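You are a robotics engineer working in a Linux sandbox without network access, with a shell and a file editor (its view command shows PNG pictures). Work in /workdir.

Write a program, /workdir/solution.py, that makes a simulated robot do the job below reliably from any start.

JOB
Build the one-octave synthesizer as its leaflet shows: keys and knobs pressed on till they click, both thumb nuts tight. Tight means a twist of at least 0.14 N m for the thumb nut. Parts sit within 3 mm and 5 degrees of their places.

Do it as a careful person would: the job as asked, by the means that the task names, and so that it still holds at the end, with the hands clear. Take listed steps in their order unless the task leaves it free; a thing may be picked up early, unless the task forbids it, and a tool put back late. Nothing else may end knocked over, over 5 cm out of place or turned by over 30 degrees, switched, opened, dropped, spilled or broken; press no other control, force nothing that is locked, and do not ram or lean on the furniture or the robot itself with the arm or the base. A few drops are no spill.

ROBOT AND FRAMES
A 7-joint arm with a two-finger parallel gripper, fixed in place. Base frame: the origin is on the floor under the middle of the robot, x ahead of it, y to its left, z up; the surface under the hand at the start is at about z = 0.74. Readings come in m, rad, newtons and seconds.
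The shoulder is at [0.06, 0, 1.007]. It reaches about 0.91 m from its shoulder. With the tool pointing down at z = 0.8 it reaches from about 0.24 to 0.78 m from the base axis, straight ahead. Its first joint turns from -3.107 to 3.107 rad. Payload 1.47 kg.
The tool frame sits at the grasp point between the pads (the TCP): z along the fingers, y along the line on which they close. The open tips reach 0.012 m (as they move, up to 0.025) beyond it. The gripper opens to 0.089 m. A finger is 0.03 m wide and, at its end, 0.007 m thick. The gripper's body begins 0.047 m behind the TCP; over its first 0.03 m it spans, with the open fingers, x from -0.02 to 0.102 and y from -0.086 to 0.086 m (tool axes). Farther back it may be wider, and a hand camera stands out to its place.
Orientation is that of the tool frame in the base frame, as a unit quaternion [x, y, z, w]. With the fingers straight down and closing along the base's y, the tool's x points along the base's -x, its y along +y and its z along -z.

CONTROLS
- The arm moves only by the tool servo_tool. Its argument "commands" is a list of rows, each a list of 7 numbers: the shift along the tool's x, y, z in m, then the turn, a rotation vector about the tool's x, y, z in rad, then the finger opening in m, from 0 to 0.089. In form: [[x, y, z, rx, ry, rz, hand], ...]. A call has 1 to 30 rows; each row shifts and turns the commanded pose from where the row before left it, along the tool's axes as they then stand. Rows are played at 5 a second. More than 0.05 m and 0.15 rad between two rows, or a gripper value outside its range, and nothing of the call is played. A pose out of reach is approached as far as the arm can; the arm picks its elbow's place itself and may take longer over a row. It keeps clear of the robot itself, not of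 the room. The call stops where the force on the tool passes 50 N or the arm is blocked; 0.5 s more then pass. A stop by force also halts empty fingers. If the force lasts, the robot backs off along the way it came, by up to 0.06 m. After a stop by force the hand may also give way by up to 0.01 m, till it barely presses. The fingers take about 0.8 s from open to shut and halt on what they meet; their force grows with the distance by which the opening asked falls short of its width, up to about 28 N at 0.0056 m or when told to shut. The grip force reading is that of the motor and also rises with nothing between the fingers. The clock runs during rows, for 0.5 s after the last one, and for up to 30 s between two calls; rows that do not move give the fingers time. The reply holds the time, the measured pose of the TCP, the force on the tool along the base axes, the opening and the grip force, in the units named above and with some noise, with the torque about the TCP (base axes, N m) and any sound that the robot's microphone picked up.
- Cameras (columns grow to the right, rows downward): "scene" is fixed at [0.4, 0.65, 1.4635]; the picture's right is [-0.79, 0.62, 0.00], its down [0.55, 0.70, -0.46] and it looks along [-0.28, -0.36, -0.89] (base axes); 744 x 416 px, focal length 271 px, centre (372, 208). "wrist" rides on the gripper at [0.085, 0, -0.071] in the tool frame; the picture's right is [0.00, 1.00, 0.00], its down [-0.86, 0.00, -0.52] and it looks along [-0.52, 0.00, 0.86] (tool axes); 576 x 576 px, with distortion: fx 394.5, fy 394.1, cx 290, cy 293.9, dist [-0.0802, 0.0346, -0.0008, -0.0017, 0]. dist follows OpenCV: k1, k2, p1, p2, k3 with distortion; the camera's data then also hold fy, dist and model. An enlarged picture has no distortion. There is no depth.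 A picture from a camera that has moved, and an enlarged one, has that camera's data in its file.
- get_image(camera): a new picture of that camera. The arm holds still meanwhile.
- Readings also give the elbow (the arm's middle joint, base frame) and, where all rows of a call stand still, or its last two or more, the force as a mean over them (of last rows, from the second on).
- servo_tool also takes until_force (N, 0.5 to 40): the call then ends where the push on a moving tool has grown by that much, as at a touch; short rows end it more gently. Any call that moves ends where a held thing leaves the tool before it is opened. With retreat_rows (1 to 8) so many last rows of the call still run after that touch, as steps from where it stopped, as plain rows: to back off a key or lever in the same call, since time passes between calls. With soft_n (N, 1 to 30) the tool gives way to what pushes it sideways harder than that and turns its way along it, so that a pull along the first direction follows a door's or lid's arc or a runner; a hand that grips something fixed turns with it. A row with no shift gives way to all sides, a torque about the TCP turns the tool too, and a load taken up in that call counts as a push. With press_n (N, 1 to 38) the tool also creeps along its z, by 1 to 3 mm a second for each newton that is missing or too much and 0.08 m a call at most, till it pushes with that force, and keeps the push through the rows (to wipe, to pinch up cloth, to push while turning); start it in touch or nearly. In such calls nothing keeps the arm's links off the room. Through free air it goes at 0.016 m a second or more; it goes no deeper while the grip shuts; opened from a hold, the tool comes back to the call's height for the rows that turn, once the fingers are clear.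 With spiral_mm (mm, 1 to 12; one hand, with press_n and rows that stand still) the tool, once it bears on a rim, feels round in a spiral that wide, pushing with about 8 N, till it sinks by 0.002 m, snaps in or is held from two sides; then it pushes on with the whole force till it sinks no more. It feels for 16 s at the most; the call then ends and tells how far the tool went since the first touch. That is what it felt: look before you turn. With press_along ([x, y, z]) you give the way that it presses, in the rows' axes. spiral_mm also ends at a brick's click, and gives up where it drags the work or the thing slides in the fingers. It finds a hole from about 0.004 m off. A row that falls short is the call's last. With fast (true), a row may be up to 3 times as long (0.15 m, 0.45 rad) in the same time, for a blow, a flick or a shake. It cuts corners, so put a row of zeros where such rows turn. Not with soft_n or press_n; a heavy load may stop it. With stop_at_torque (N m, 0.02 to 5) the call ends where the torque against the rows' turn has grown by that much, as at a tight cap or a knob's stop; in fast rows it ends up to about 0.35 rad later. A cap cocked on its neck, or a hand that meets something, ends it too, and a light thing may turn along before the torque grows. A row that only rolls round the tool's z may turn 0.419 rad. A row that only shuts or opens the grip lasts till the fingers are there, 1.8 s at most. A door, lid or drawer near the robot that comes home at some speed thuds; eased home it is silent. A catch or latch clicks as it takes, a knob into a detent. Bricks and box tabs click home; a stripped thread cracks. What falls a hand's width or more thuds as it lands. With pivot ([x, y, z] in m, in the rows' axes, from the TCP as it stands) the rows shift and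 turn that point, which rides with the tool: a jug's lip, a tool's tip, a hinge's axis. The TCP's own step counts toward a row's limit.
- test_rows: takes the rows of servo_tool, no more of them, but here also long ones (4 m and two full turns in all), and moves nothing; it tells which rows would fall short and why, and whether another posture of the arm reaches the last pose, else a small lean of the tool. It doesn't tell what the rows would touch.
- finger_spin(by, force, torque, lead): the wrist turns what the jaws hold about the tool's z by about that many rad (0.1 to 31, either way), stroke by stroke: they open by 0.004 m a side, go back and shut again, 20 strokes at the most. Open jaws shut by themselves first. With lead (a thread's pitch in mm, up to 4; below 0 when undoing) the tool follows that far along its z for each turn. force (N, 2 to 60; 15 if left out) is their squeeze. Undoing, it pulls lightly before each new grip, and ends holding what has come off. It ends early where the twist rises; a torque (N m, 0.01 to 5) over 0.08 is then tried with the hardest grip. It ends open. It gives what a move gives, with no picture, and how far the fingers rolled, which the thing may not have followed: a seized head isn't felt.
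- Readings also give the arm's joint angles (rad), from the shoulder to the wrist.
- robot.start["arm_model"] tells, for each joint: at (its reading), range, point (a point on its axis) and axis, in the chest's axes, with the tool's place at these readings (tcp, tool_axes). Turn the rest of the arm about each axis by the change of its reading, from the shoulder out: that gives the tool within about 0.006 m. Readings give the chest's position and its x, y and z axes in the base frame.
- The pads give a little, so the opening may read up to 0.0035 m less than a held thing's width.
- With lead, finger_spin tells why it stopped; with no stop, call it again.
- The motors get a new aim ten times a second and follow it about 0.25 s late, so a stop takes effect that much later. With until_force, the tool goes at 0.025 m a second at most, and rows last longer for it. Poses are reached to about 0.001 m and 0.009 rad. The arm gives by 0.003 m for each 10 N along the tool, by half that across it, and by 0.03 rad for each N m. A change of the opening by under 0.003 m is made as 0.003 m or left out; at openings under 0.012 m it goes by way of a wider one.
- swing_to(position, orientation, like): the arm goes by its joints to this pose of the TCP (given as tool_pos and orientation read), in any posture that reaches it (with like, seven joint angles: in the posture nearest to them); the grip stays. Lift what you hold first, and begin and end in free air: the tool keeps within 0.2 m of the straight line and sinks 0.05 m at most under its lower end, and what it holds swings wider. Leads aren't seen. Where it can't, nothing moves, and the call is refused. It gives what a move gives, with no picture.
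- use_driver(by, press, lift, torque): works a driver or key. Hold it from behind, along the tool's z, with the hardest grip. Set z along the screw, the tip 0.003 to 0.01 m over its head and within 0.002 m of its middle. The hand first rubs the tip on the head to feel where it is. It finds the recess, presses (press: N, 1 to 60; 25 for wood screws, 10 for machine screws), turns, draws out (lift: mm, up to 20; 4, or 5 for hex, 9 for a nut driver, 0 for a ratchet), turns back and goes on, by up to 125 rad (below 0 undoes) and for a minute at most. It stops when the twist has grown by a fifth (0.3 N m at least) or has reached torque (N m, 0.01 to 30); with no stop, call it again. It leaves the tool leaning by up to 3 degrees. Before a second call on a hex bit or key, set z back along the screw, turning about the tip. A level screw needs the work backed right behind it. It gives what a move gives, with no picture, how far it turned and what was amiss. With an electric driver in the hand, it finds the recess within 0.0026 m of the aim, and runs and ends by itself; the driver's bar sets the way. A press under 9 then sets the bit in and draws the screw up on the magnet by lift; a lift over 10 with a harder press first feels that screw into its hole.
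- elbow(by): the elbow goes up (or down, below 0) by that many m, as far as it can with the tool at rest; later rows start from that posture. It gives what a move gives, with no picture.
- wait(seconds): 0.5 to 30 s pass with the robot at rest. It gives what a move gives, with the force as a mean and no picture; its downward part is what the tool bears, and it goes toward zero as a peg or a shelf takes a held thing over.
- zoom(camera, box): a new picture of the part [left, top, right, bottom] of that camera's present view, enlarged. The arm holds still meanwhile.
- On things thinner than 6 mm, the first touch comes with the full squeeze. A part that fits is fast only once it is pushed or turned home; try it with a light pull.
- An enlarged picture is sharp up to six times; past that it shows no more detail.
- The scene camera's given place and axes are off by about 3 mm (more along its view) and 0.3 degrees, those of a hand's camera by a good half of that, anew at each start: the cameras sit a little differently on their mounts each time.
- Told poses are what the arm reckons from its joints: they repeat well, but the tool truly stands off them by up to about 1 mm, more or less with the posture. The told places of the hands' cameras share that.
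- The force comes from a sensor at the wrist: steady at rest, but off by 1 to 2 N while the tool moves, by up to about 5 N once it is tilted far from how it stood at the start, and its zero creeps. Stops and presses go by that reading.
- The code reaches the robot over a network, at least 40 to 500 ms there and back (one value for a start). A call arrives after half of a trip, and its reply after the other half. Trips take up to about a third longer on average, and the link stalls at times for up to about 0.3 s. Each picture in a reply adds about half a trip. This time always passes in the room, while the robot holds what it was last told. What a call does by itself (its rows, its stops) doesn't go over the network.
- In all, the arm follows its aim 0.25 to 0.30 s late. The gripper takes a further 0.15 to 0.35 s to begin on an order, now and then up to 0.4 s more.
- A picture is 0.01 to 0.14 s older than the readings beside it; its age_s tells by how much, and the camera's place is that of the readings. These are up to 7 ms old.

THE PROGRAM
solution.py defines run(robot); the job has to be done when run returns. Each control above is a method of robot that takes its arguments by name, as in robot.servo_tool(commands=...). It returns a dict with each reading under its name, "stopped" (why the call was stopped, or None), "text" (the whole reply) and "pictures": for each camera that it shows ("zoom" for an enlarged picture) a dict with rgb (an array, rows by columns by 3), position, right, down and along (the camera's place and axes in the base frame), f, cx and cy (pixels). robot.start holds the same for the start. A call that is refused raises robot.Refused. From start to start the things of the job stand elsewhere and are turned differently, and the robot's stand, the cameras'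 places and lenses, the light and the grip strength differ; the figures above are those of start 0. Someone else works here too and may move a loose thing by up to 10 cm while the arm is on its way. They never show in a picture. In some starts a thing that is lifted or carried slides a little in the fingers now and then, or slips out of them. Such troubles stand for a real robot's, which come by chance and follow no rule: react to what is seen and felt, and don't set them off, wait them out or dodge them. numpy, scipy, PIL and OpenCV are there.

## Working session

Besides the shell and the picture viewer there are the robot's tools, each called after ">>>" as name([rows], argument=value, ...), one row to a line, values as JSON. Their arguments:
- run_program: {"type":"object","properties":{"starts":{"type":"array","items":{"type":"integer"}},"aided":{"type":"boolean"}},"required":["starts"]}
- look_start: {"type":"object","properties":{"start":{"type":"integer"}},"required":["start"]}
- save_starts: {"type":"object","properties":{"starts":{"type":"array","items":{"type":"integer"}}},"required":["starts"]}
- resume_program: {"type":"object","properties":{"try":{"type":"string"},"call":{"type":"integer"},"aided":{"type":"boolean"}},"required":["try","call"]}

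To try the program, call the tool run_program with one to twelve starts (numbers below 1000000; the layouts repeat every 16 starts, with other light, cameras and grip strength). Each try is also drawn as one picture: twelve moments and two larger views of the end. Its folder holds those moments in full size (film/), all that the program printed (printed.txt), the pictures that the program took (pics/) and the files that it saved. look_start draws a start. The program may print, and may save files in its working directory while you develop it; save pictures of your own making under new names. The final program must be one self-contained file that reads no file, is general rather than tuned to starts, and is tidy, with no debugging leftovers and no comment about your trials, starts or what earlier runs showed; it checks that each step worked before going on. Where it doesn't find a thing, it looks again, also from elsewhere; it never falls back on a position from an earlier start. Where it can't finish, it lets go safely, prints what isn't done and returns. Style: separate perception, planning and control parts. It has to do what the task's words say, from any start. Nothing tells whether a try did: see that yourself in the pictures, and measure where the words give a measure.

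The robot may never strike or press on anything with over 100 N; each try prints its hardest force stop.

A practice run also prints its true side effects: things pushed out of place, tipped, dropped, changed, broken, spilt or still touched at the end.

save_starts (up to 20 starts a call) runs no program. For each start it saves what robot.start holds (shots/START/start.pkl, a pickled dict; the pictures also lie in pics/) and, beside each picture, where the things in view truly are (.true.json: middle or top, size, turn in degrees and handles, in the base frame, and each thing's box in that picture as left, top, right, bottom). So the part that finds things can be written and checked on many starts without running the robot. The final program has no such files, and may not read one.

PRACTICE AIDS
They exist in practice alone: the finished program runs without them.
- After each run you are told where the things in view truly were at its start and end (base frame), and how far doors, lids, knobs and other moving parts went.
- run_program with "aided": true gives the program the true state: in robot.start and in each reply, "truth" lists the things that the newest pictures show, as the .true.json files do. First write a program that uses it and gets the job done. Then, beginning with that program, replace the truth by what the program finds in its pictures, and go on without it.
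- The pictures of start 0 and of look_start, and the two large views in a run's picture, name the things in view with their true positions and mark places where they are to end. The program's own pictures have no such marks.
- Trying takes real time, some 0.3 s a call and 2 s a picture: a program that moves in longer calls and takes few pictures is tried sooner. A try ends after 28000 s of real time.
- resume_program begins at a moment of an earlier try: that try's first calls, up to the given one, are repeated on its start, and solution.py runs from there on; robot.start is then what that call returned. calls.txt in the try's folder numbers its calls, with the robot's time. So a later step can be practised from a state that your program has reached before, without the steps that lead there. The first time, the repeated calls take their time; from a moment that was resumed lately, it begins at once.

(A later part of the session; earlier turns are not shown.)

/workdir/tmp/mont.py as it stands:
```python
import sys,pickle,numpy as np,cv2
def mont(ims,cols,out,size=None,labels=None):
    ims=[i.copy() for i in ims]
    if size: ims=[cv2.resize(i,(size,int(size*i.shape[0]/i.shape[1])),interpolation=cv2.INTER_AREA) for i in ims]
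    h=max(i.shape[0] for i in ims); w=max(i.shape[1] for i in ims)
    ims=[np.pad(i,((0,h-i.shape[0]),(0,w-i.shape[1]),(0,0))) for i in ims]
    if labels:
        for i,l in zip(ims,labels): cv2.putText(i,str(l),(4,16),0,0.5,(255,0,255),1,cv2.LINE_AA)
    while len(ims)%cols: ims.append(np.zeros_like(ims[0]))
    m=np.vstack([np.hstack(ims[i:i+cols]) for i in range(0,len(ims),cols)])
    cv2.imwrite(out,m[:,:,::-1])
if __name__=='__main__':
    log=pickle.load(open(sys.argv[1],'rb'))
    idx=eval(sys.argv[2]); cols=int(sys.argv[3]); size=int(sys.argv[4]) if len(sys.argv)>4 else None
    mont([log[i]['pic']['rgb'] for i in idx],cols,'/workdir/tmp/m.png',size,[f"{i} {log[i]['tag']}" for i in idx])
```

```bash
cd /workdir; ls; ls src
```

```text
__pycache__
bak
build.py
pics
runs
shots
solution.py
src
start0
tmp
a_geometry.py
b_kit.py
c_view.py
d_find.py
e_plan.py
f_control.py
g_job.py
z_dev.py
```

```bash
cd /workdir && cp solution.py bak/solution_062.py
```

```text
(no output)
```

>>> run_program(starts=[2084,2085,2086,2087,2088,2089,2090,2091,2092,2093,2094,2095])

```text
start 2084: the program ran to its end; ended at 2156 s after 1073 calls; force stops 0; side effects: none; picture: runs/062_start2084/film.png
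truly, at the start (base frame, m): knob panel middle [0.471, -0.444, 0.746], turned -92.0 degrees; black piano key middle [0.38, -0.525, 0.746], turned -108.0 degrees; black piano key middle [0.346, -0.383, 0.746], turned -162.0 degrees; black piano key middle [0.348, -0.297, 0.746], turned 102.0 degrees; black piano key middle [0.399, -0.438, 0.746], turned 176.0 degrees; black piano key middle [0.562, -0.531, 0.746], turned -30.0 degrees; white cf piano key middle [0.264, 0.007, 0.749], turned -176.0 degrees; white dga piano key middle [0.384, 0.269, 0.749], turned 66.0 degrees; white eb piano key middle [0.36, 0.009, 0.749], turned -87.0 degrees; white cf piano key middle [0.401, 0.104, 0.749], turned -92.0 degrees; white dga piano key middle [0.564, 0.157, 0.749], turned 10.0 degrees; white dga piano key middle [0.55, 0.033, 0.749], turned -98.0 degrees; white eb piano key middle [0.516, 0.266, 0.749], turned -105.0 degrees; white end piano key middle [0.443, 0.18, 0.749], turned 119.0 degrees; thumb nut middle [0.34, -0.217, 0.747], turned 142.0 degrees; thumb nut middle [0.296, -0.384, 0.747], turned 132.0 degrees
truly, at the end (base frame, m): knob panel middle [0.511, -0.14, 0.781], turned -91.0 degrees; black piano key middle [0.466, -0.164, 0.77], turned -90.0 degrees; black piano key middle [0.466, -0.093, 0.77], turned -91.0 degrees; black piano key middle [0.466, -0.07, 0.77], turned -91.0 degrees; black piano key middle [0.466, -0.14, 0.77], turned -90.0 degrees; black piano key middle [0.466, -0.187, 0.77], turned -91.0 degrees; white cf piano key middle [0.444, -0.128, 0.765], turned -91.0 degrees; white dga piano key middle [0.444, -0.175, 0.765], turned -90.0 degrees; white eb piano key middle [0.444, -0.105, 0.765], turned -91.0 degrees; white cf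 piano key middle [0.445, -0.058, 0.765], turned -90.0 degrees; white dga piano key middle [0.444, -0.152, 0.765], turned -90.0 degrees; white dga piano key middle [0.444, -0.081, 0.765], turned -91.0 degrees; white eb piano key middle [0.444, -0.199, 0.765], turned -91.0 degrees; white end piano key middle [0.444, -0.222, 0.765], turned -90.0 degrees; thumb nut middle [0.517, -0.034, 0.794], turned 145.0 degrees; thumb nut middle [0.516, -0.247, 0.794], turned 155.0 degrees
The synthesizer is built.

start 2085: the program ran to its end; ended at 1968 s after 1083 calls; force stops 0; side effects: none; picture: runs/062_start2085/film.png
truly, at the start (base frame, m): knob panel middle [0.639, 0.132, 0.746], turned -48.0 degrees; black piano key middle [0.746, 0.147, 0.746], turned 3.0 degrees; black piano key middle [0.629, 0.013, 0.746], turned -71.0 degrees; black piano key middle [0.698, -0.044, 0.746], turned -34.0 degrees; black piano key middle [0.669, 0.31, 0.746], turned 168.0 degrees; black piano key middle [0.768, 0.262, 0.746], turned -19.0 degrees; white cf piano key middle [0.208, 0.663, 0.749], turned -47.0 degrees; white dga piano key middle [0.183, 0.445, 0.749], turned -41.0 degrees; white eb piano key middle [0.325, 0.279, 0.749], turned 43.0 degrees; white cf piano key middle [0.092, 0.519, 0.749], turned -81.0 degrees; white dga piano key middle [0.358, 0.642, 0.749], turned 28.0 degrees; white dga piano key middle [0.399, 0.503, 0.749], turned -44.0 degrees; white eb piano key middle [0.32, 0.531, 0.749], turned -63.0 degrees; white end piano key middle [0.282, 0.377, 0.749], turned -46.0 degrees; thumb nut middle [0.573, 0.389, 0.747], turned 14.0 degrees; thumb nut middle [0.27, 0.43, 0.747], turned 82.0 degrees
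truly, at the end (base frame, m): knob panel middle [0.496, 0.368, 0.781], turned -45.0 degrees; black piano key middle [0.48, 0.32, 0.77], turned -45.0 degrees; black piano key middle [0.414, 0.386, 0.77], turned -45.0 degrees; black piano key middle [0.497, 0.303, 0.77], turned -45.0 degrees; black piano key middle [0.431, 0.37, 0.77], turned -45.0 degrees; black piano key middle [0.464, 0.336, 0.77], turned -45.0 degrees; white cf piano key middle [0.44, 0.329, 0.765], turned -45.0 degrees; white dga piano key middle [0.457, 0.313, 0.765], turned -45.0 degrees; white eb piano key middle [0.423, 0.346, 0.765], turned -45.0 degrees; white cf piano key middle [0.39, 0.379, 0.765], turned -45.0 degrees; white dga piano key middle [0.473, 0.296, 0.765], turned -45.0 degrees; white dga piano key middle [0.407, 0.363, 0.765], turned -45.0 degrees; white eb piano key middle [0.49, 0.279, 0.765], turned -45.0 degrees; white end piano key middle [0.507, 0.263, 0.765], turned -45.0 degrees; thumb nut middle [0.424, 0.448, 0.794], turned -4.0 degrees; thumb nut middle [0.575, 0.297, 0.794], turned 43.0 degrees
panel: the panel slipped out of the fingers
The synthesizer is built.

start 2086: the program ran to its end; ended at 2331 s after 1315 calls; force stops 0; side effects: none; picture: runs/062_start2086/film.png
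truly, at the start (base frame, m): knob panel middle [0.432, -0.351, 0.746], turned -99.0 degrees; black piano key middle [0.311, -0.136, 0.746], turned -43.0 degrees; black piano key middle [0.31, -0.317, 0.746], turned 58.0 degrees; black piano key middle [0.436, -0.573, 0.746], turned -50.0 degrees; black piano key middle [0.321, -0.423, 0.746], turned 30.0 degrees; black piano key middle [0.561, -0.412, 0.746], turned 152.0 degrees; white cf piano key middle [0.546, 0.129, 0.749], turned 95.0 degrees; white dga piano key middle [0.466, 0.281, 0.749], turned -98.0 degrees; white eb piano key middle [0.408, 0.145, 0.749], turned -161.0 degrees; white cf piano key middle [0.323, 0.242, 0.749], turned 178.0 degrees; white dga piano key middle [0.697, 0.269, 0.749], turned -166.0 degrees; white dga piano key middle [0.582, -0.016, 0.749], turned 0.0 degrees; white eb piano key middle [0.532, 0.185, 0.749], turned -86.0 degrees; white end piano key middle [0.3, 0.052, 0.749], turned -171.0 degrees; thumb nut middle [0.332, 0.152, 0.747], turned -27.0 degrees; thumb nut middle [0.61, -0.243, 0.747], turned -48.0 degrees
truly, at the end (base frame, m): knob panel middle [0.511, -0.09, 0.781], turned -90.0 degrees; black piano key middle [0.466, -0.019, 0.77], turned -90.0 degrees; black piano key middle [0.466, -0.043, 0.77], turned -90.0 degrees; black piano key middle [0.466, -0.137, 0.77], turned -90.0 degrees; black piano key middle [0.466, -0.09, 0.77], turned -90.0 degrees; black piano key middle [0.466, -0.113, 0.77], turned -90.0 degrees; white cf piano key middle [0.444, -0.078, 0.765], turned -90.0 degrees; white dga piano key middle [0.444, -0.102, 0.765], turned -90.0 degrees; white eb piano key middle [0.444, -0.055, 0.765], turned -90.0 degrees; white cf piano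 key middle [0.444, -0.008, 0.765], turned -90.0 degrees; white dga piano key middle [0.444, -0.125, 0.765], turned -90.0 degrees; white dga piano key middle [0.444, -0.031, 0.765], turned -90.0 degrees; white eb piano key middle [0.444, -0.149, 0.765], turned -90.0 degrees; white end piano key middle [0.444, -0.172, 0.765], turned -90.0 degrees; thumb nut middle [0.517, -0.196, 0.794], turned -90.0 degrees; thumb nut middle [0.517, 0.017, 0.794], turned -36.0 degrees
black key 2: the black key slipped out of the fingers
white key 3 (E): the EB key slipped out of the fingers
white key 4 (F): the CF key slipped out of the fingers
white key 8 (C): the END key slipped out of the fingers
The synthesizer is built.

start 2087: the program ran to its end; ended at 2027 s after 1204 calls; force stops 0; side effects: none; picture: runs/062_start2087/film.png
truly, at the start (base frame, m): knob panel middle [0.708, 0.168, 0.746], turned -52.0 degrees; black piano key middle [0.663, 0.057, 0.746], turned -144.0 degrees; black piano key middle [0.755, -0.036, 0.746], turned 139.0 degrees; black piano key middle [0.585, 0.173, 0.746], turned 58.0 degrees; black piano key middle [0.612, -0.011, 0.746], turned -117.0 degrees; black piano key middle [0.884, 0.124, 0.746], turned 71.0 degrees; white cf piano key middle [0.125, 0.565, 0.749], turned 125.0 degrees; white dga piano key middle [0.145, 0.447, 0.749], turned -144.0 degrees; white eb piano key middle [0.235, 0.692, 0.749], turned 117.0 degrees; white cf piano key middle [0.208, 0.539, 0.749], turned -48.0 degrees; white dga piano key middle [0.374, 0.727, 0.749], turned -32.0 degrees; white dga piano key middle [0.502, 0.556, 0.749], turned -143.0 degrees; white eb piano key middle [0.346, 0.562, 0.749], turned -86.0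 degrees; white end piano key middle [0.247, 0.483, 0.749], turned -24.0 degrees; thumb nut middle [0.377, 0.302, 0.747], turned 177.0 degrees; thumb nut middle [0.605, 0.463, 0.747], turned -178.0 degrees
truly, at the end (base frame, m): knob panel middle [0.531, 0.403, 0.781], turned -45.0 degrees; black piano key middle [0.466, 0.405, 0.77], turned -45.0 degrees; black piano key middle [0.516, 0.355, 0.77], turned -45.0 degrees; black piano key middle [0.449, 0.422, 0.77], turned -45.0 degrees; black piano key middle [0.499, 0.372, 0.77], turned -45.0 degrees; black piano key middle [0.533, 0.339, 0.77], turned -45.0 degrees; white cf piano key middle [0.426, 0.415, 0.765], turned -45.0 degrees; white dga piano key middle [0.442, 0.398, 0.765], turned -45.0 degrees; white eb piano key middle [0.526, 0.315, 0.765], turned -45.0 degrees; white cf piano key middle [0.476, 0.365, 0.765], turned -45.0 degrees; white dga piano key middle [0.509, 0.332, 0.765], turned -45.0 degrees; white dga piano key middle [0.492, 0.348, 0.765], turned -45.0 degrees; white eb piano key middle [0.459, 0.381, 0.765], turned -45.0 degrees; white end piano key middle [0.542, 0.298, 0.765], turned -45.0 degrees; thumb nut middle [0.46, 0.483, 0.794], turned 161.0 degrees; thumb nut middle [0.611, 0.333, 0.794], turned 163.0 degrees
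black key 4: the black key isn't where it was seen
white key 1 (C): the CF key slipped out of the fingers
white key 5 (G): the DGA key slipped out of the fingers
yellow knob: the yellow knob slipped out of the fingers
The synthesizer is built.

start 2088: the program ran to its end; ended at 2269 s after 1293 calls; force stops 0; side effects: none; picture: runs/062_start2088/film.png
truly, at the start (base frame, m): knob panel middle [0.554, 0.006, 0.746], turned -94.0 degrees; black piano key middle [0.433, -0.053, 0.746], turned -54.0 degrees; black piano key middle [0.349, 0.185, 0.746], turned 4.0 degrees; black piano key middle [0.411, -0.146, 0.746], turned 79.0 degrees; black piano key middle [0.311, -0.036, 0.746], turned -146.0 degrees; black piano key middle [0.42, 0.11, 0.746], turned -85.0 degrees; white cf piano key middle [0.571, 0.463, 0.749], turned -59.0 degrees; white dga piano key middle [0.461, 0.646, 0.749], turned 87.0 degrees; white eb piano key middle [0.39, 0.565, 0.749], turned 49.0 degrees; white cf piano key middle [0.507, 0.697, 0.749], turned 86.0 degrees; white dga piano key middle [0.424, 0.428, 0.749], turned -75.0 degrees; white dga piano key middle [0.608, 0.625, 0.749], turned 91.0 degrees; white eb piano key middle [0.625, 0.54, 0.749], turned -99.0 degrees; white end piano key middle [0.331, 0.424, 0.749], turned 8.0 degrees; thumb nut middle [0.426, 0.491, 0.747], turned -81.0 degrees; thumb nut middle [0.505, -0.173, 0.747], turned -55.0 degrees
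truly, at the end (base frame, m): knob panel middle [0.562, 0.26, 0.781], turned -90.0 degrees; black piano key middle [0.517, 0.26, 0.77], turned -90.0 degrees; black piano key middle [0.517, 0.307, 0.77], turned -90.0 degrees; black piano key middle [0.517, 0.236, 0.77], turned -90.0 degrees; black piano key middle [0.517, 0.213, 0.77], turned -90.0 degrees; black piano key middle [0.517, 0.33, 0.77], turned -90.0 degrees; white cf piano key middle [0.495, 0.342, 0.765], turned -90.0 degrees; white dga piano key middle [0.495, 0.225, 0.765], turned -90.0 degrees; white eb piano key middle [0.495, 0.295, 0.765], turned -90.0 degrees; white cf piano key middle [0.495, 0.272, 0.765], turned -90.0 degrees; white dga piano key middle [0.495, 0.319, 0.765], turned -90.0 degrees; white dga piano key middle [0.495, 0.248, 0.765], turned -90.0 degrees; white eb piano key middle [0.495, 0.201, 0.765], turned -90.0 degrees; white end piano key middle [0.495, 0.178, 0.765], turned -90.0 degrees; thumb nut middle [0.568, 0.366, 0.794], turned -174.0 degrees; thumb nut middle [0.567, 0.153, 0.794], turned -61.0 degrees
black key 5: no black key is in sight
The synthesizer is built.

start 2089: the program ran to its end; ended at 1769 s after 1036 calls; force stops 0; side effects: none; picture: runs/062_start2089/film.png
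truly, at the start (base frame, m): knob panel middle [0.638, 0.093, 0.746], turned -44.0 degrees; black piano key middle [0.422, 0.079, 0.746], turned -129.0 degrees; black piano key middle [0.532, -0.013, 0.746], turned -88.0 degrees; black piano key middle [0.808, 0.266, 0.746], turned 93.0 degrees; black piano key middle [0.736, 0.197, 0.746], turned -55.0 degrees; black piano key middle [0.613, -0.075, 0.746], turned 59.0 degrees; white cf piano key middle [0.284, 0.474, 0.749], turned -43.0 degrees; white dga piano key middle [0.284, 0.182, 0.749], turned -130.0 degrees; white eb piano key middle [0.199, 0.305, 0.749], turned 75.0 degrees; white cf piano key middle [0.146, 0.443, 0.749], turned -39.0 degrees; white dga piano key middle [0.24, 0.615, 0.749], turned 112.0 degrees; white dga piano key middle [0.338, 0.44, 0.749], turned 127.0 degrees; white eb piano key middle [0.278, 0.542, 0.749], turned -46.0 degrees; white end piano key middle [0.095, 0.518, 0.749], turned -5.0 degrees; thumb nut middle [0.322, 0.241, 0.747], turned -95.0 degrees; thumb nut middle [0.408, 0.032, 0.747], turned -28.0 degrees
truly, at the end (base frame, m): knob panel middle [0.46, 0.33, 0.781], turned -46.0 degrees; black piano key middle [0.379, 0.35, 0.77], turned -45.0 degrees; black piano key middle [0.395, 0.333, 0.77], turned -45.0 degrees; black piano key middle [0.46, 0.266, 0.77], turned -45.0 degrees; black piano key middle [0.444, 0.283, 0.77], turned -46.0 degrees; black piano key middle [0.428, 0.3, 0.77], turned -46.0 degrees; white cf piano key middle [0.355, 0.343, 0.765], turned -46.0 degrees; white dga piano key middle [0.42, 0.276, 0.765], turned -45.0 degrees; white eb piano key middle [0.388, 0.31, 0.765], turned -46.0 degrees; white cf piano key middle [0.404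, 0.293, 0.765], turned -46.0 degrees; white dga piano key middle [0.437, 0.259, 0.765], turned -46.0 degrees; white dga piano key middle [0.371, 0.327, 0.765], turned -46.0 degrees; white eb piano key middle [0.453, 0.242, 0.765], turned -46.0 degrees; white end piano key middle [0.469, 0.226, 0.765], turned -46.0 degrees; thumb nut middle [0.39, 0.411, 0.794], turned -115.0 degrees; thumb nut middle [0.538, 0.259, 0.794], turned -17.0 degrees
The synthesizer is built.

start 2090: the program ran to its end; ended at 2007 s after 1082 calls; force stops 0; side effects: none; picture: runs/062_start2090/film.png
truly, at the start (base frame, m): knob panel middle [0.659, 0.104, 0.746], turned 68.0 degrees; black piano key middle [0.471, 0.432, 0.746], turned 83.0 degrees; black piano key middle [0.691, -0.032, 0.746], turned 138.0 degrees; black piano key middle [0.791, -0.017, 0.746], turned 158.0 degrees; black piano key middle [0.736, -0.113, 0.746], turned 134.0 degrees; black piano key middle [0.555, -0.09, 0.746], turned 63.0 degrees; white cf piano key middle [0.357, 0.419, 0.749], turned -42.0 degrees; white dga piano key middle [0.253, 0.415, 0.749], turned -36.0 degrees; white eb piano key middle [0.242, 0.273, 0.749], turned 63.0 degrees; white cf piano key middle [0.287, 0.661, 0.749], turned -45.0 degrees; white dga piano key middle [0.406, 0.649, 0.749], turned -27.0 degrees; white dga piano key middle [0.227, 0.545, 0.749], turned 3.0 degrees; white eb piano key middle [0.142, 0.458, 0.749], turned -10.0 degrees; white end piano key middle [0.404, 0.524, 0.749], turned -135.0 degrees; thumb nut middle [0.337, 0.19, 0.747], turned -58.0 degrees; thumb nut middle [0.5, 0.006, 0.747], turned -88.0 degrees
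truly, at the end (base frame, m): knob panel middle [0.496, 0.298, 0.781], turned -45.0 degrees; black piano key middle [0.497, 0.232, 0.77], turned -44.0 degrees; black piano key middle [0.43, 0.299, 0.77], turned -45.0 degrees; black piano key middle [0.464, 0.266, 0.77], turned -45.0 degrees; black piano key middle [0.48, 0.249, 0.77], turned -45.0 degrees; black piano key middle [0.414, 0.315, 0.77], turned -46.0 degrees; white cf piano key middle [0.39, 0.308, 0.765], turned -45.0 degrees; white dga piano key middle [0.407, 0.292, 0.765], turned -45.0 degrees; white eb piano key middle [0.423, 0.275, 0.765], turned -45.0 degrees; white cf piano key middle [0.44, 0.258, 0.765], turned -45.0 degrees; white dga piano key middle [0.473, 0.225, 0.765], turned -45.0 degrees; white dga piano key middle [0.457, 0.242, 0.765], turned -45.0 degrees; white eb piano key middle [0.49, 0.209, 0.765], turned -45.0 degrees; white end piano key middle [0.506, 0.192, 0.765], turned -45.0 degrees; thumb nut middle [0.424, 0.377, 0.794], turned -78.0 degrees; thumb nut middle [0.575, 0.226, 0.794], turned -74.0 degrees
black key 5: the black key isn't where it was seen
black key 5: the black key isn't where it was seen
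The synthesizer is built.

start 2091: the program ran to its end; ended at 1995 s after 1039 calls; force stops 0; side effects: none; picture: runs/062_start2091/film.png
truly, at the start (base frame, m): knob panel middle [0.634, 0.075, 0.746], turned 131.0 degrees; black piano key middle [0.407, 0.104, 0.746], turned 159.0 degrees; black piano key middle [0.508, 0.111, 0.746], turned -126.0 degrees; black piano key middle [0.605, 0.21, 0.746], turned 75.0 degrees; black piano key middle [0.821, 0.125, 0.746], turned 105.0 degrees; black piano key middle [0.692, 0.13, 0.746], turned -142.0 degrees; white cf piano key middle [0.307, 0.483, 0.749], turned -41.0 degrees; white dga piano key middle [0.19, 0.439, 0.749], turned -47.0 degrees; white eb piano key middle [0.289, 0.221, 0.749], turned -163.0 degrees; white cf piano key middle [0.111, 0.476, 0.749], turned 105.0 degrees; white dga piano key middle [0.219, 0.643, 0.749], turned 90.0 degrees; white dga piano key middle [0.351, 0.452, 0.749], turned -37.0 degrees; white eb piano key middle [0.287, 0.564, 0.749], turned 164.0 degrees; white end piano key middle [0.193, 0.381, 0.749], turned -45.0 degrees; thumb nut middle [0.105, 0.359, 0.747], turned 75.0 degrees; thumb nut middle [0.279, 0.393, 0.747], turned 120.0 degrees
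truly, at the end (base frame, m): knob panel middle [0.46, 0.333, 0.781], turned -45.0 degrees; black piano key middle [0.379, 0.351, 0.77], turned -45.0 degrees; black piano key middle [0.396, 0.335, 0.77], turned -46.0 degrees; black piano key middle [0.446, 0.285, 0.77], turned -45.0 degrees; black piano key middle [0.462, 0.268, 0.77], turned -45.0 degrees; black piano key middle [0.429, 0.301, 0.77], turned -45.0 degrees; white cf piano key middle [0.355, 0.344, 0.765], turned -45.0 degrees; white dga piano key middle [0.422, 0.278, 0.765], turned -45.0 degrees; white eb piano key middle [0.389, 0.311, 0.765], turned -45.0 degrees; white cf piano key middle [0.405, 0.294, 0.765], turned -45.0 degrees; white dga piano key middle [0.438, 0.261, 0.765], turned -45.0 degrees; white dga piano key middle [0.372, 0.328, 0.765], turned -45.0 degrees; white eb piano key middle [0.455, 0.244, 0.765], turned -45.0 degrees; white end piano key middle [0.472, 0.228, 0.765], turned -45.0 degrees; thumb nut middle [0.54, 0.262, 0.794], turned -4.0 degrees; thumb nut middle [0.39, 0.413, 0.794], turned 73.0 degrees
The synthesizer is built.

start 2092: the program ran to its end; ended at 1776 s after 1048 calls; force stops 0; side effects: none; picture: runs/062_start2092/film.png
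truly, at the start (base frame, m): knob panel middle [0.489, -0.28, 0.746], turned -99.0 degrees; black piano key middle [0.3, -0.135, 0.754], turned -89.0 degrees; black piano key middle [0.313, -0.054, 0.746], turned 136.0 degrees; black piano key middle [0.364, -0.352, 0.746], turned -96.0 degrees; black piano key middle [0.688, -0.303, 0.746], turned -78.0 degrees; black piano key middle [0.312, -0.455, 0.746], turned -168.0 degrees; white cf piano key middle [0.376, 0.335, 0.749], turned -177.0 degrees; white dga piano key middle [0.306, 0.108, 0.749], turned 20.0 degrees; white eb piano key middle [0.356, 0.227, 0.749], turned -111.0 degrees; white cf piano key middle [0.499, 0.317, 0.749], turned -55.0 degrees; white dga piano key middle [0.47, 0.413, 0.749], turned -118.0 degrees; white dga piano key middle [0.497, 0.192, 0.749], turned -79.0 degrees; white eb piano key middle [0.683, 0.351, 0.749], turned 0.0 degrees; white end piano key middle [0.273, 0.344, 0.749], turned 2.0 degrees; thumb nut middle [0.355, -0.27, 0.747], turned 164.0 degrees; thumb nut middle [0.59, -0.14, 0.747], turned -14.0 degrees
truly, at the end (base frame, m): knob panel middle [0.509, 0.01, 0.781], turned -90.0 degrees; black piano key middle [0.464, 0.08, 0.77], turned -90.0 degrees; black piano key middle [0.464, -0.014, 0.77], turned -90.0 degrees; black piano key middle [0.464, 0.056, 0.77], turned -90.0 degrees; black piano key middle [0.464, -0.038, 0.77], turned -90.0 degrees; black piano key middle [0.464, 0.009, 0.77], turned -90.0 degrees; white cf piano key middle [0.442, 0.021, 0.765], turned -90.0 degrees; white dga piano key middle [0.442, 0.068, 0.765], turned -90.0 degrees; white eb piano key middle [0.442, 0.044, 0.765], turned -90.0 degrees; white cf piano key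 middle [0.442, 0.091, 0.765], turned -90.0 degrees; white dga piano key middle [0.443, -0.026, 0.765], turned -90.0 degrees; white dga piano key middle [0.442, -0.003, 0.765], turned -90.0 degrees; white eb piano key middle [0.443, -0.05, 0.765], turned -90.0 degrees; white end piano key middle [0.443, -0.073, 0.765], turned -90.0 degrees; thumb nut middle [0.515, -0.097, 0.794], turned 165.0 degrees; thumb nut middle [0.515, 0.116, 0.794], turned -12.0 degrees
The synthesizer is built.

start 2093: the program ran to its end; ended at 1942 s after 1173 calls; force stops 0; side effects: none; picture: runs/062_start2093/film.png
truly, at the start (base frame, m): knob panel middle [0.772, 0.148, 0.746], turned -145.0 degrees; black piano key middle [0.552, 0.259, 0.746], turned -35.0 degrees; black piano key middle [0.375, 0.208, 0.746], turned -61.0 degrees; black piano key middle [0.655, 0.329, 0.746], turned 55.0 degrees; black piano key middle [0.257, 0.32, 0.746], turned -60.0 degrees; black piano key middle [0.63, 0.225, 0.746], turned 173.0 degrees; white cf piano key middle [0.045, 0.496, 0.749], turned 47.0 degrees; white dga piano key middle [0.127, 0.537, 0.749], turned -45.0 degrees; white eb piano key middle [0.103, 0.659, 0.749], turned 143.0 degrees; white cf piano key middle [0.107, 0.575, 0.749], turned -44.0 degrees; white dga piano key middle [0.2, 0.676, 0.749], turned -38.0 degrees; white dga piano key middle [0.343, 0.585, 0.749], turned 132.0 degrees; white eb piano key middle [0.268, 0.676, 0.749], turned -46.0 degrees; white end piano key middle [0.212, 0.546, 0.749], turned -39.0 degrees; thumb nut middle [0.181, 0.409, 0.747], turned 23.0 degrees; thumb nut middle [0.539, 0.326, 0.747], turned 111.0 degrees
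truly, at the end (base frame, m): knob panel middle [0.425, 0.439, 0.781], turned -45.0 degrees; black piano key middle [0.394, 0.407, 0.77], turned -46.0 degrees; black piano key middle [0.361, 0.441, 0.77], turned -45.0 degrees; black piano key middle [0.427, 0.374, 0.77], turned -45.0 degrees; black piano key middle [0.344, 0.457, 0.77], turned -45.0 degrees; black piano key middle [0.41, 0.391, 0.77], turned -45.0 degrees; white cf piano key middle [0.37, 0.4, 0.765], turned -45.0 degrees; white dga piano key middle [0.387, 0.384, 0.765], turned -45.0 degrees; white eb piano key middle [0.42, 0.35, 0.765], turned -45.0 degrees; white cf piano key middle [0.32, 0.45, 0.765], turned -45.0 degrees; white dga piano key middle [0.403, 0.367, 0.765], turned -45.0 degrees; white dga piano key middle [0.337, 0.434, 0.765], turned -45.0 degrees; white eb piano key middle [0.353, 0.417, 0.765], turned -45.0 degrees; white end piano key middle [0.436, 0.334, 0.765], turned -45.0 degrees; thumb nut middle [0.505, 0.368, 0.794], turned -24.0 degrees; thumb nut middle [0.354, 0.519, 0.794], turned 154.0 degrees
black key 3: the black key slipped out of the fingers
black key 3: the black key isn't where it was seen
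black key 5: the black key slipped out of the fingers
black key 5: the black key slipped out of the fingers
The synthesizer is built.

start 2094: the program ran to its end; ended at 2010 s after 1211 calls; force stops 0; side effects: none; picture: runs/062_start2094/film.png
truly, at the start (base frame, m): knob panel middle [0.46, -0.365, 0.746], turned -90.0 degrees; black piano key middle [0.302, -0.245, 0.746], turned 152.0 degrees; black piano key middle [0.376, -0.377, 0.746], turned -127.0 degrees; black piano key middle [0.301, -0.434, 0.746], turned 6.0 degrees; black piano key middle [0.59, -0.396, 0.746], turned -104.0 degrees; black piano key middle [0.452, -0.525, 0.746], turned -52.0 degrees; white cf piano key middle [0.523, 0.104, 0.749], turned 13.0 degrees; white dga piano key middle [0.429, 0.126, 0.749], turned -29.0 degrees; white eb piano key middle [0.32, -0.081, 0.749], turned 24.0 degrees; white cf piano key middle [0.335, 0.247, 0.749], turned -90.0 degrees; white dga piano key middle [0.435, 0.314, 0.749], turned -111.0 degrees; white dga piano key middle [0.6, 0.031, 0.749], turned 3.0 degrees; white eb piano key middle [0.502, 0.222, 0.749], turned -103.0 degrees; white end piano key middle [0.314, 0.159, 0.749], turned 151.0 degrees; thumb nut middle [0.532, -0.281, 0.747], turned -65.0 degrees; thumb nut middle [0.604, -0.093, 0.747], turned -131.0 degrees
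truly, at the end (base frame, m): knob panel middle [0.51, -0.09, 0.781], turned -90.0 degrees; black piano key middle [0.465, -0.114, 0.77], turned -90.0 degrees; black piano key middle [0.465, -0.02, 0.77], turned -90.0 degrees; black piano key middle [0.465, -0.09, 0.77], turned -90.0 degrees; black piano key middle [0.465, -0.043, 0.77], turned -90.0 degrees; black piano key middle [0.465, -0.137, 0.77], turned -90.0 degrees; white cf piano key middle [0.444, -0.008, 0.765], turned -90.0 degrees; white dga piano key middle [0.444, -0.102, 0.765], turned -90.0 degrees; white eb piano key middle [0.444, -0.055, 0.765], turned -90.0 degrees; white cf piano key middle [0.444, -0.078, 0.765], turned -90.0 degrees; white dga piano key middle [0.443, -0.125, 0.765], turned -90.0 degrees; white dga piano key middle [0.444, -0.031, 0.765], turned -90.0 degrees; white eb piano key middle [0.443, -0.149, 0.765], turned -90.0 degrees; white end piano key middle [0.443, -0.172, 0.765], turned -90.0 degrees; thumb nut middle [0.516, -0.197, 0.794], turned -137.0 degrees; thumb nut middle [0.516, 0.016, 0.794], turned -165.0 degrees
black key 3: the black key slipped out of the fingers
black key 5: the black key slipped out of the fingers
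white key 1 (C): the CF key slipped out of the fingers
white key 8 (C): the END key slipped out of the fingers
right thumb nut: the thumb nut slipped out of the fingers
The synthesizer is built.

start 2095: the program ran to its end; ended at 1835 s after 1069 calls; force stops 0; side effects: none; picture: runs/062_start2095/film.png
truly, at the start (base frame, m): knob panel middle [0.583, 0.208, 0.746], turned -45.0 degrees; black piano key middle [0.586, 0.306, 0.746], turned 38.0 degrees; black piano key middle [0.532, 0.128, 0.746], turned 37.0 degrees; black piano key middle [0.472, 0.089, 0.746], turned 26.0 degrees; black piano key middle [0.785, 0.122, 0.746], turned -105.0 degrees; black piano key middle [0.597, 0.026, 0.746], turned 29.0 degrees; white cf piano key middle [0.041, 0.612, 0.749], turned 130.0 degrees; white dga piano key middle [0.148, 0.739, 0.749], turned 142.0 degrees; white eb piano key middle [0.195, 0.383, 0.749], turned 15.0 degrees; white cf piano key middle [0.079, 0.577, 0.749], turned -38.0 degrees; white dga piano key middle [0.291, 0.529, 0.749], turned 121.0 degrees; white dga piano key middle [0.371, 0.601, 0.749], turned -146.0 degrees; white eb piano key middle [0.249, 0.67, 0.749], turned -75.0 degrees; white end piano key middle [0.141, 0.506, 0.749], turned 6.0 degrees; thumb nut middle [0.428, 0.16, 0.747], turned -87.0 degrees; thumb nut middle [0.445, 0.224, 0.747], turned 94.0 degrees
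truly, at the end (base frame, m): knob panel middle [0.425, 0.439, 0.781], turned -45.0 degrees; black piano key middle [0.427, 0.374, 0.77], turned -45.0 degrees; black piano key middle [0.344, 0.457, 0.77], turned -45.0 degrees; black piano key middle [0.361, 0.441, 0.77], turned -45.0 degrees; black piano key middle [0.41, 0.391, 0.77], turned -46.0 degrees; black piano key middle [0.394, 0.407, 0.77], turned -45.0 degrees; white cf piano key middle [0.37, 0.4, 0.765], turned -45.0 degrees; white dga piano key middle [0.403, 0.367, 0.765], turned -45.0 degrees; white eb piano key middle [0.353, 0.417, 0.765], turned -45.0 degrees; white cf piano key middle [0.32, 0.45, 0.765], turned -45.0 degrees; white dga piano key middle [0.387, 0.384, 0.765], turned -45.0 degrees; white dga piano key middle [0.337, 0.434, 0.765], turned -45.0 degrees; white eb piano key middle [0.42, 0.35, 0.765], turned -45.0 degrees; white end piano key middle [0.436, 0.334, 0.765], turned -45.0 degrees; thumb nut middle [0.505, 0.368, 0.794], turned -97.0 degrees; thumb nut middle [0.354, 0.519, 0.794], turned 76.0 degrees
black key 3: the fingers didn't get the black key
The synthesizer is built.
```

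```bash
cd /workdir && cat tmp/end.py && python3 tmp/end.py 062
```

```text
"""end.py RUNNO : last wrist picture of each start"""
import sys,glob,os,cv2; sys.path.insert(0,'/workdir/tmp')
from mont import mont
ims=[];labs=[]
for no in sys.argv[1:]:
  for r in sorted(glob.glob(f'/workdir/runs/{no}_*')):
    fs=sorted(glob.glob(r+'/pics/*_wrist.png'),key=lambda f:int(os.path.basename(f).split('_')[0]))
    ims.append(cv2.imread(fs[-2])[50:380,0:370,::-1].copy()); labs.append(r.split('start')[-1])
mont(ims,4,'/workdir/tmp/m.png',None,labs)
```

View /workdir/tmp/m.png

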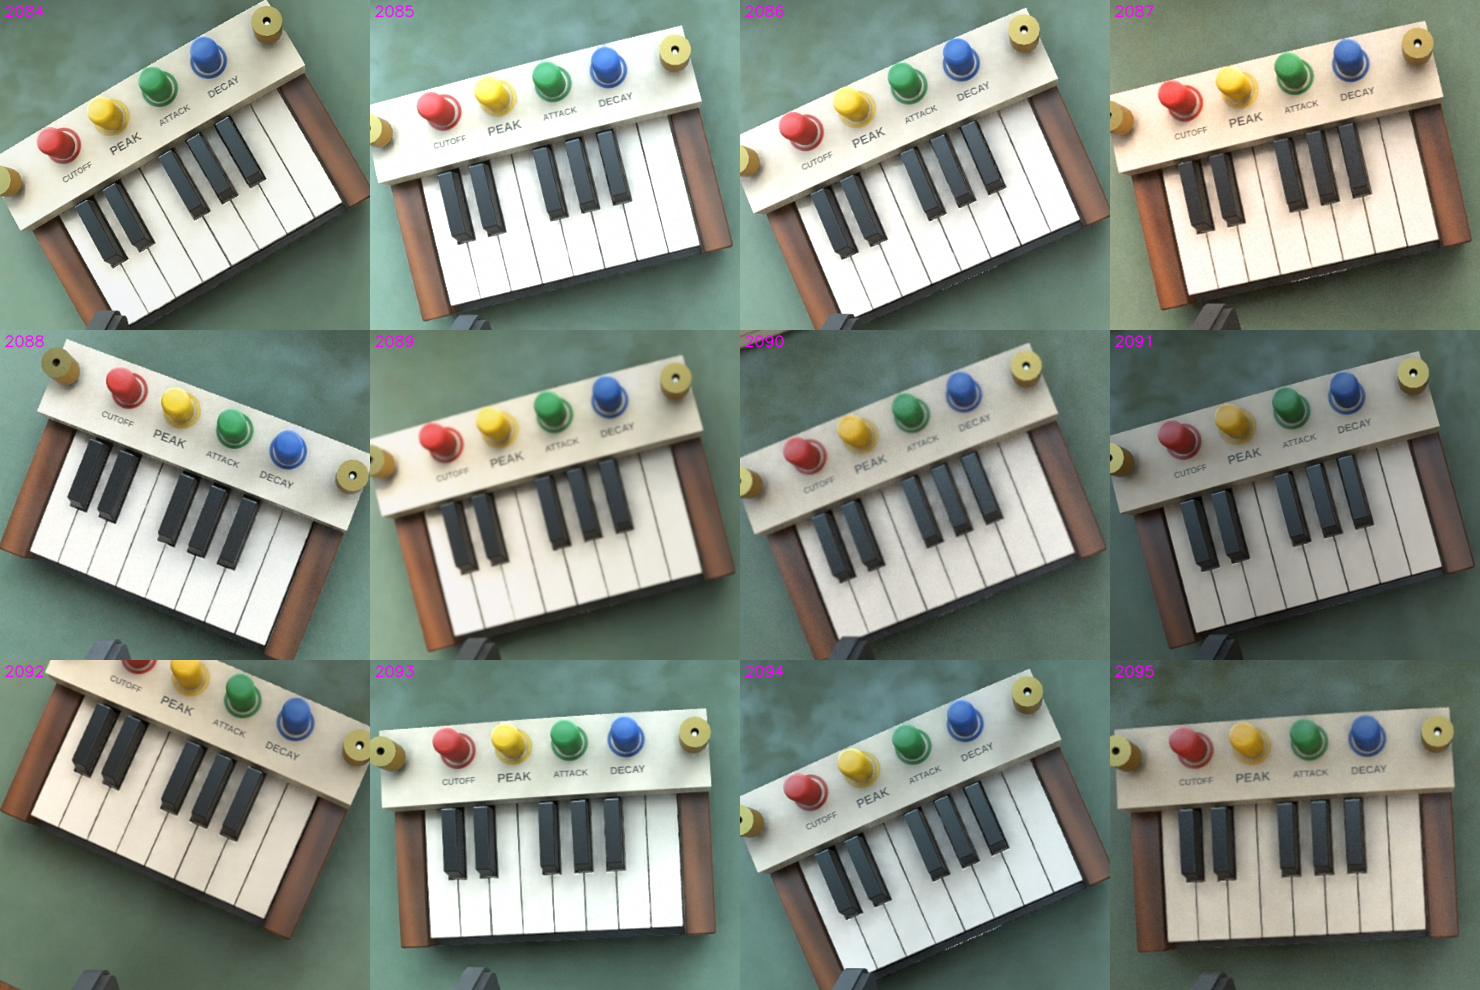

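```bash
cd /workdir && cmp solution.py bak/solution_062.py
```

```text
(no output)
```

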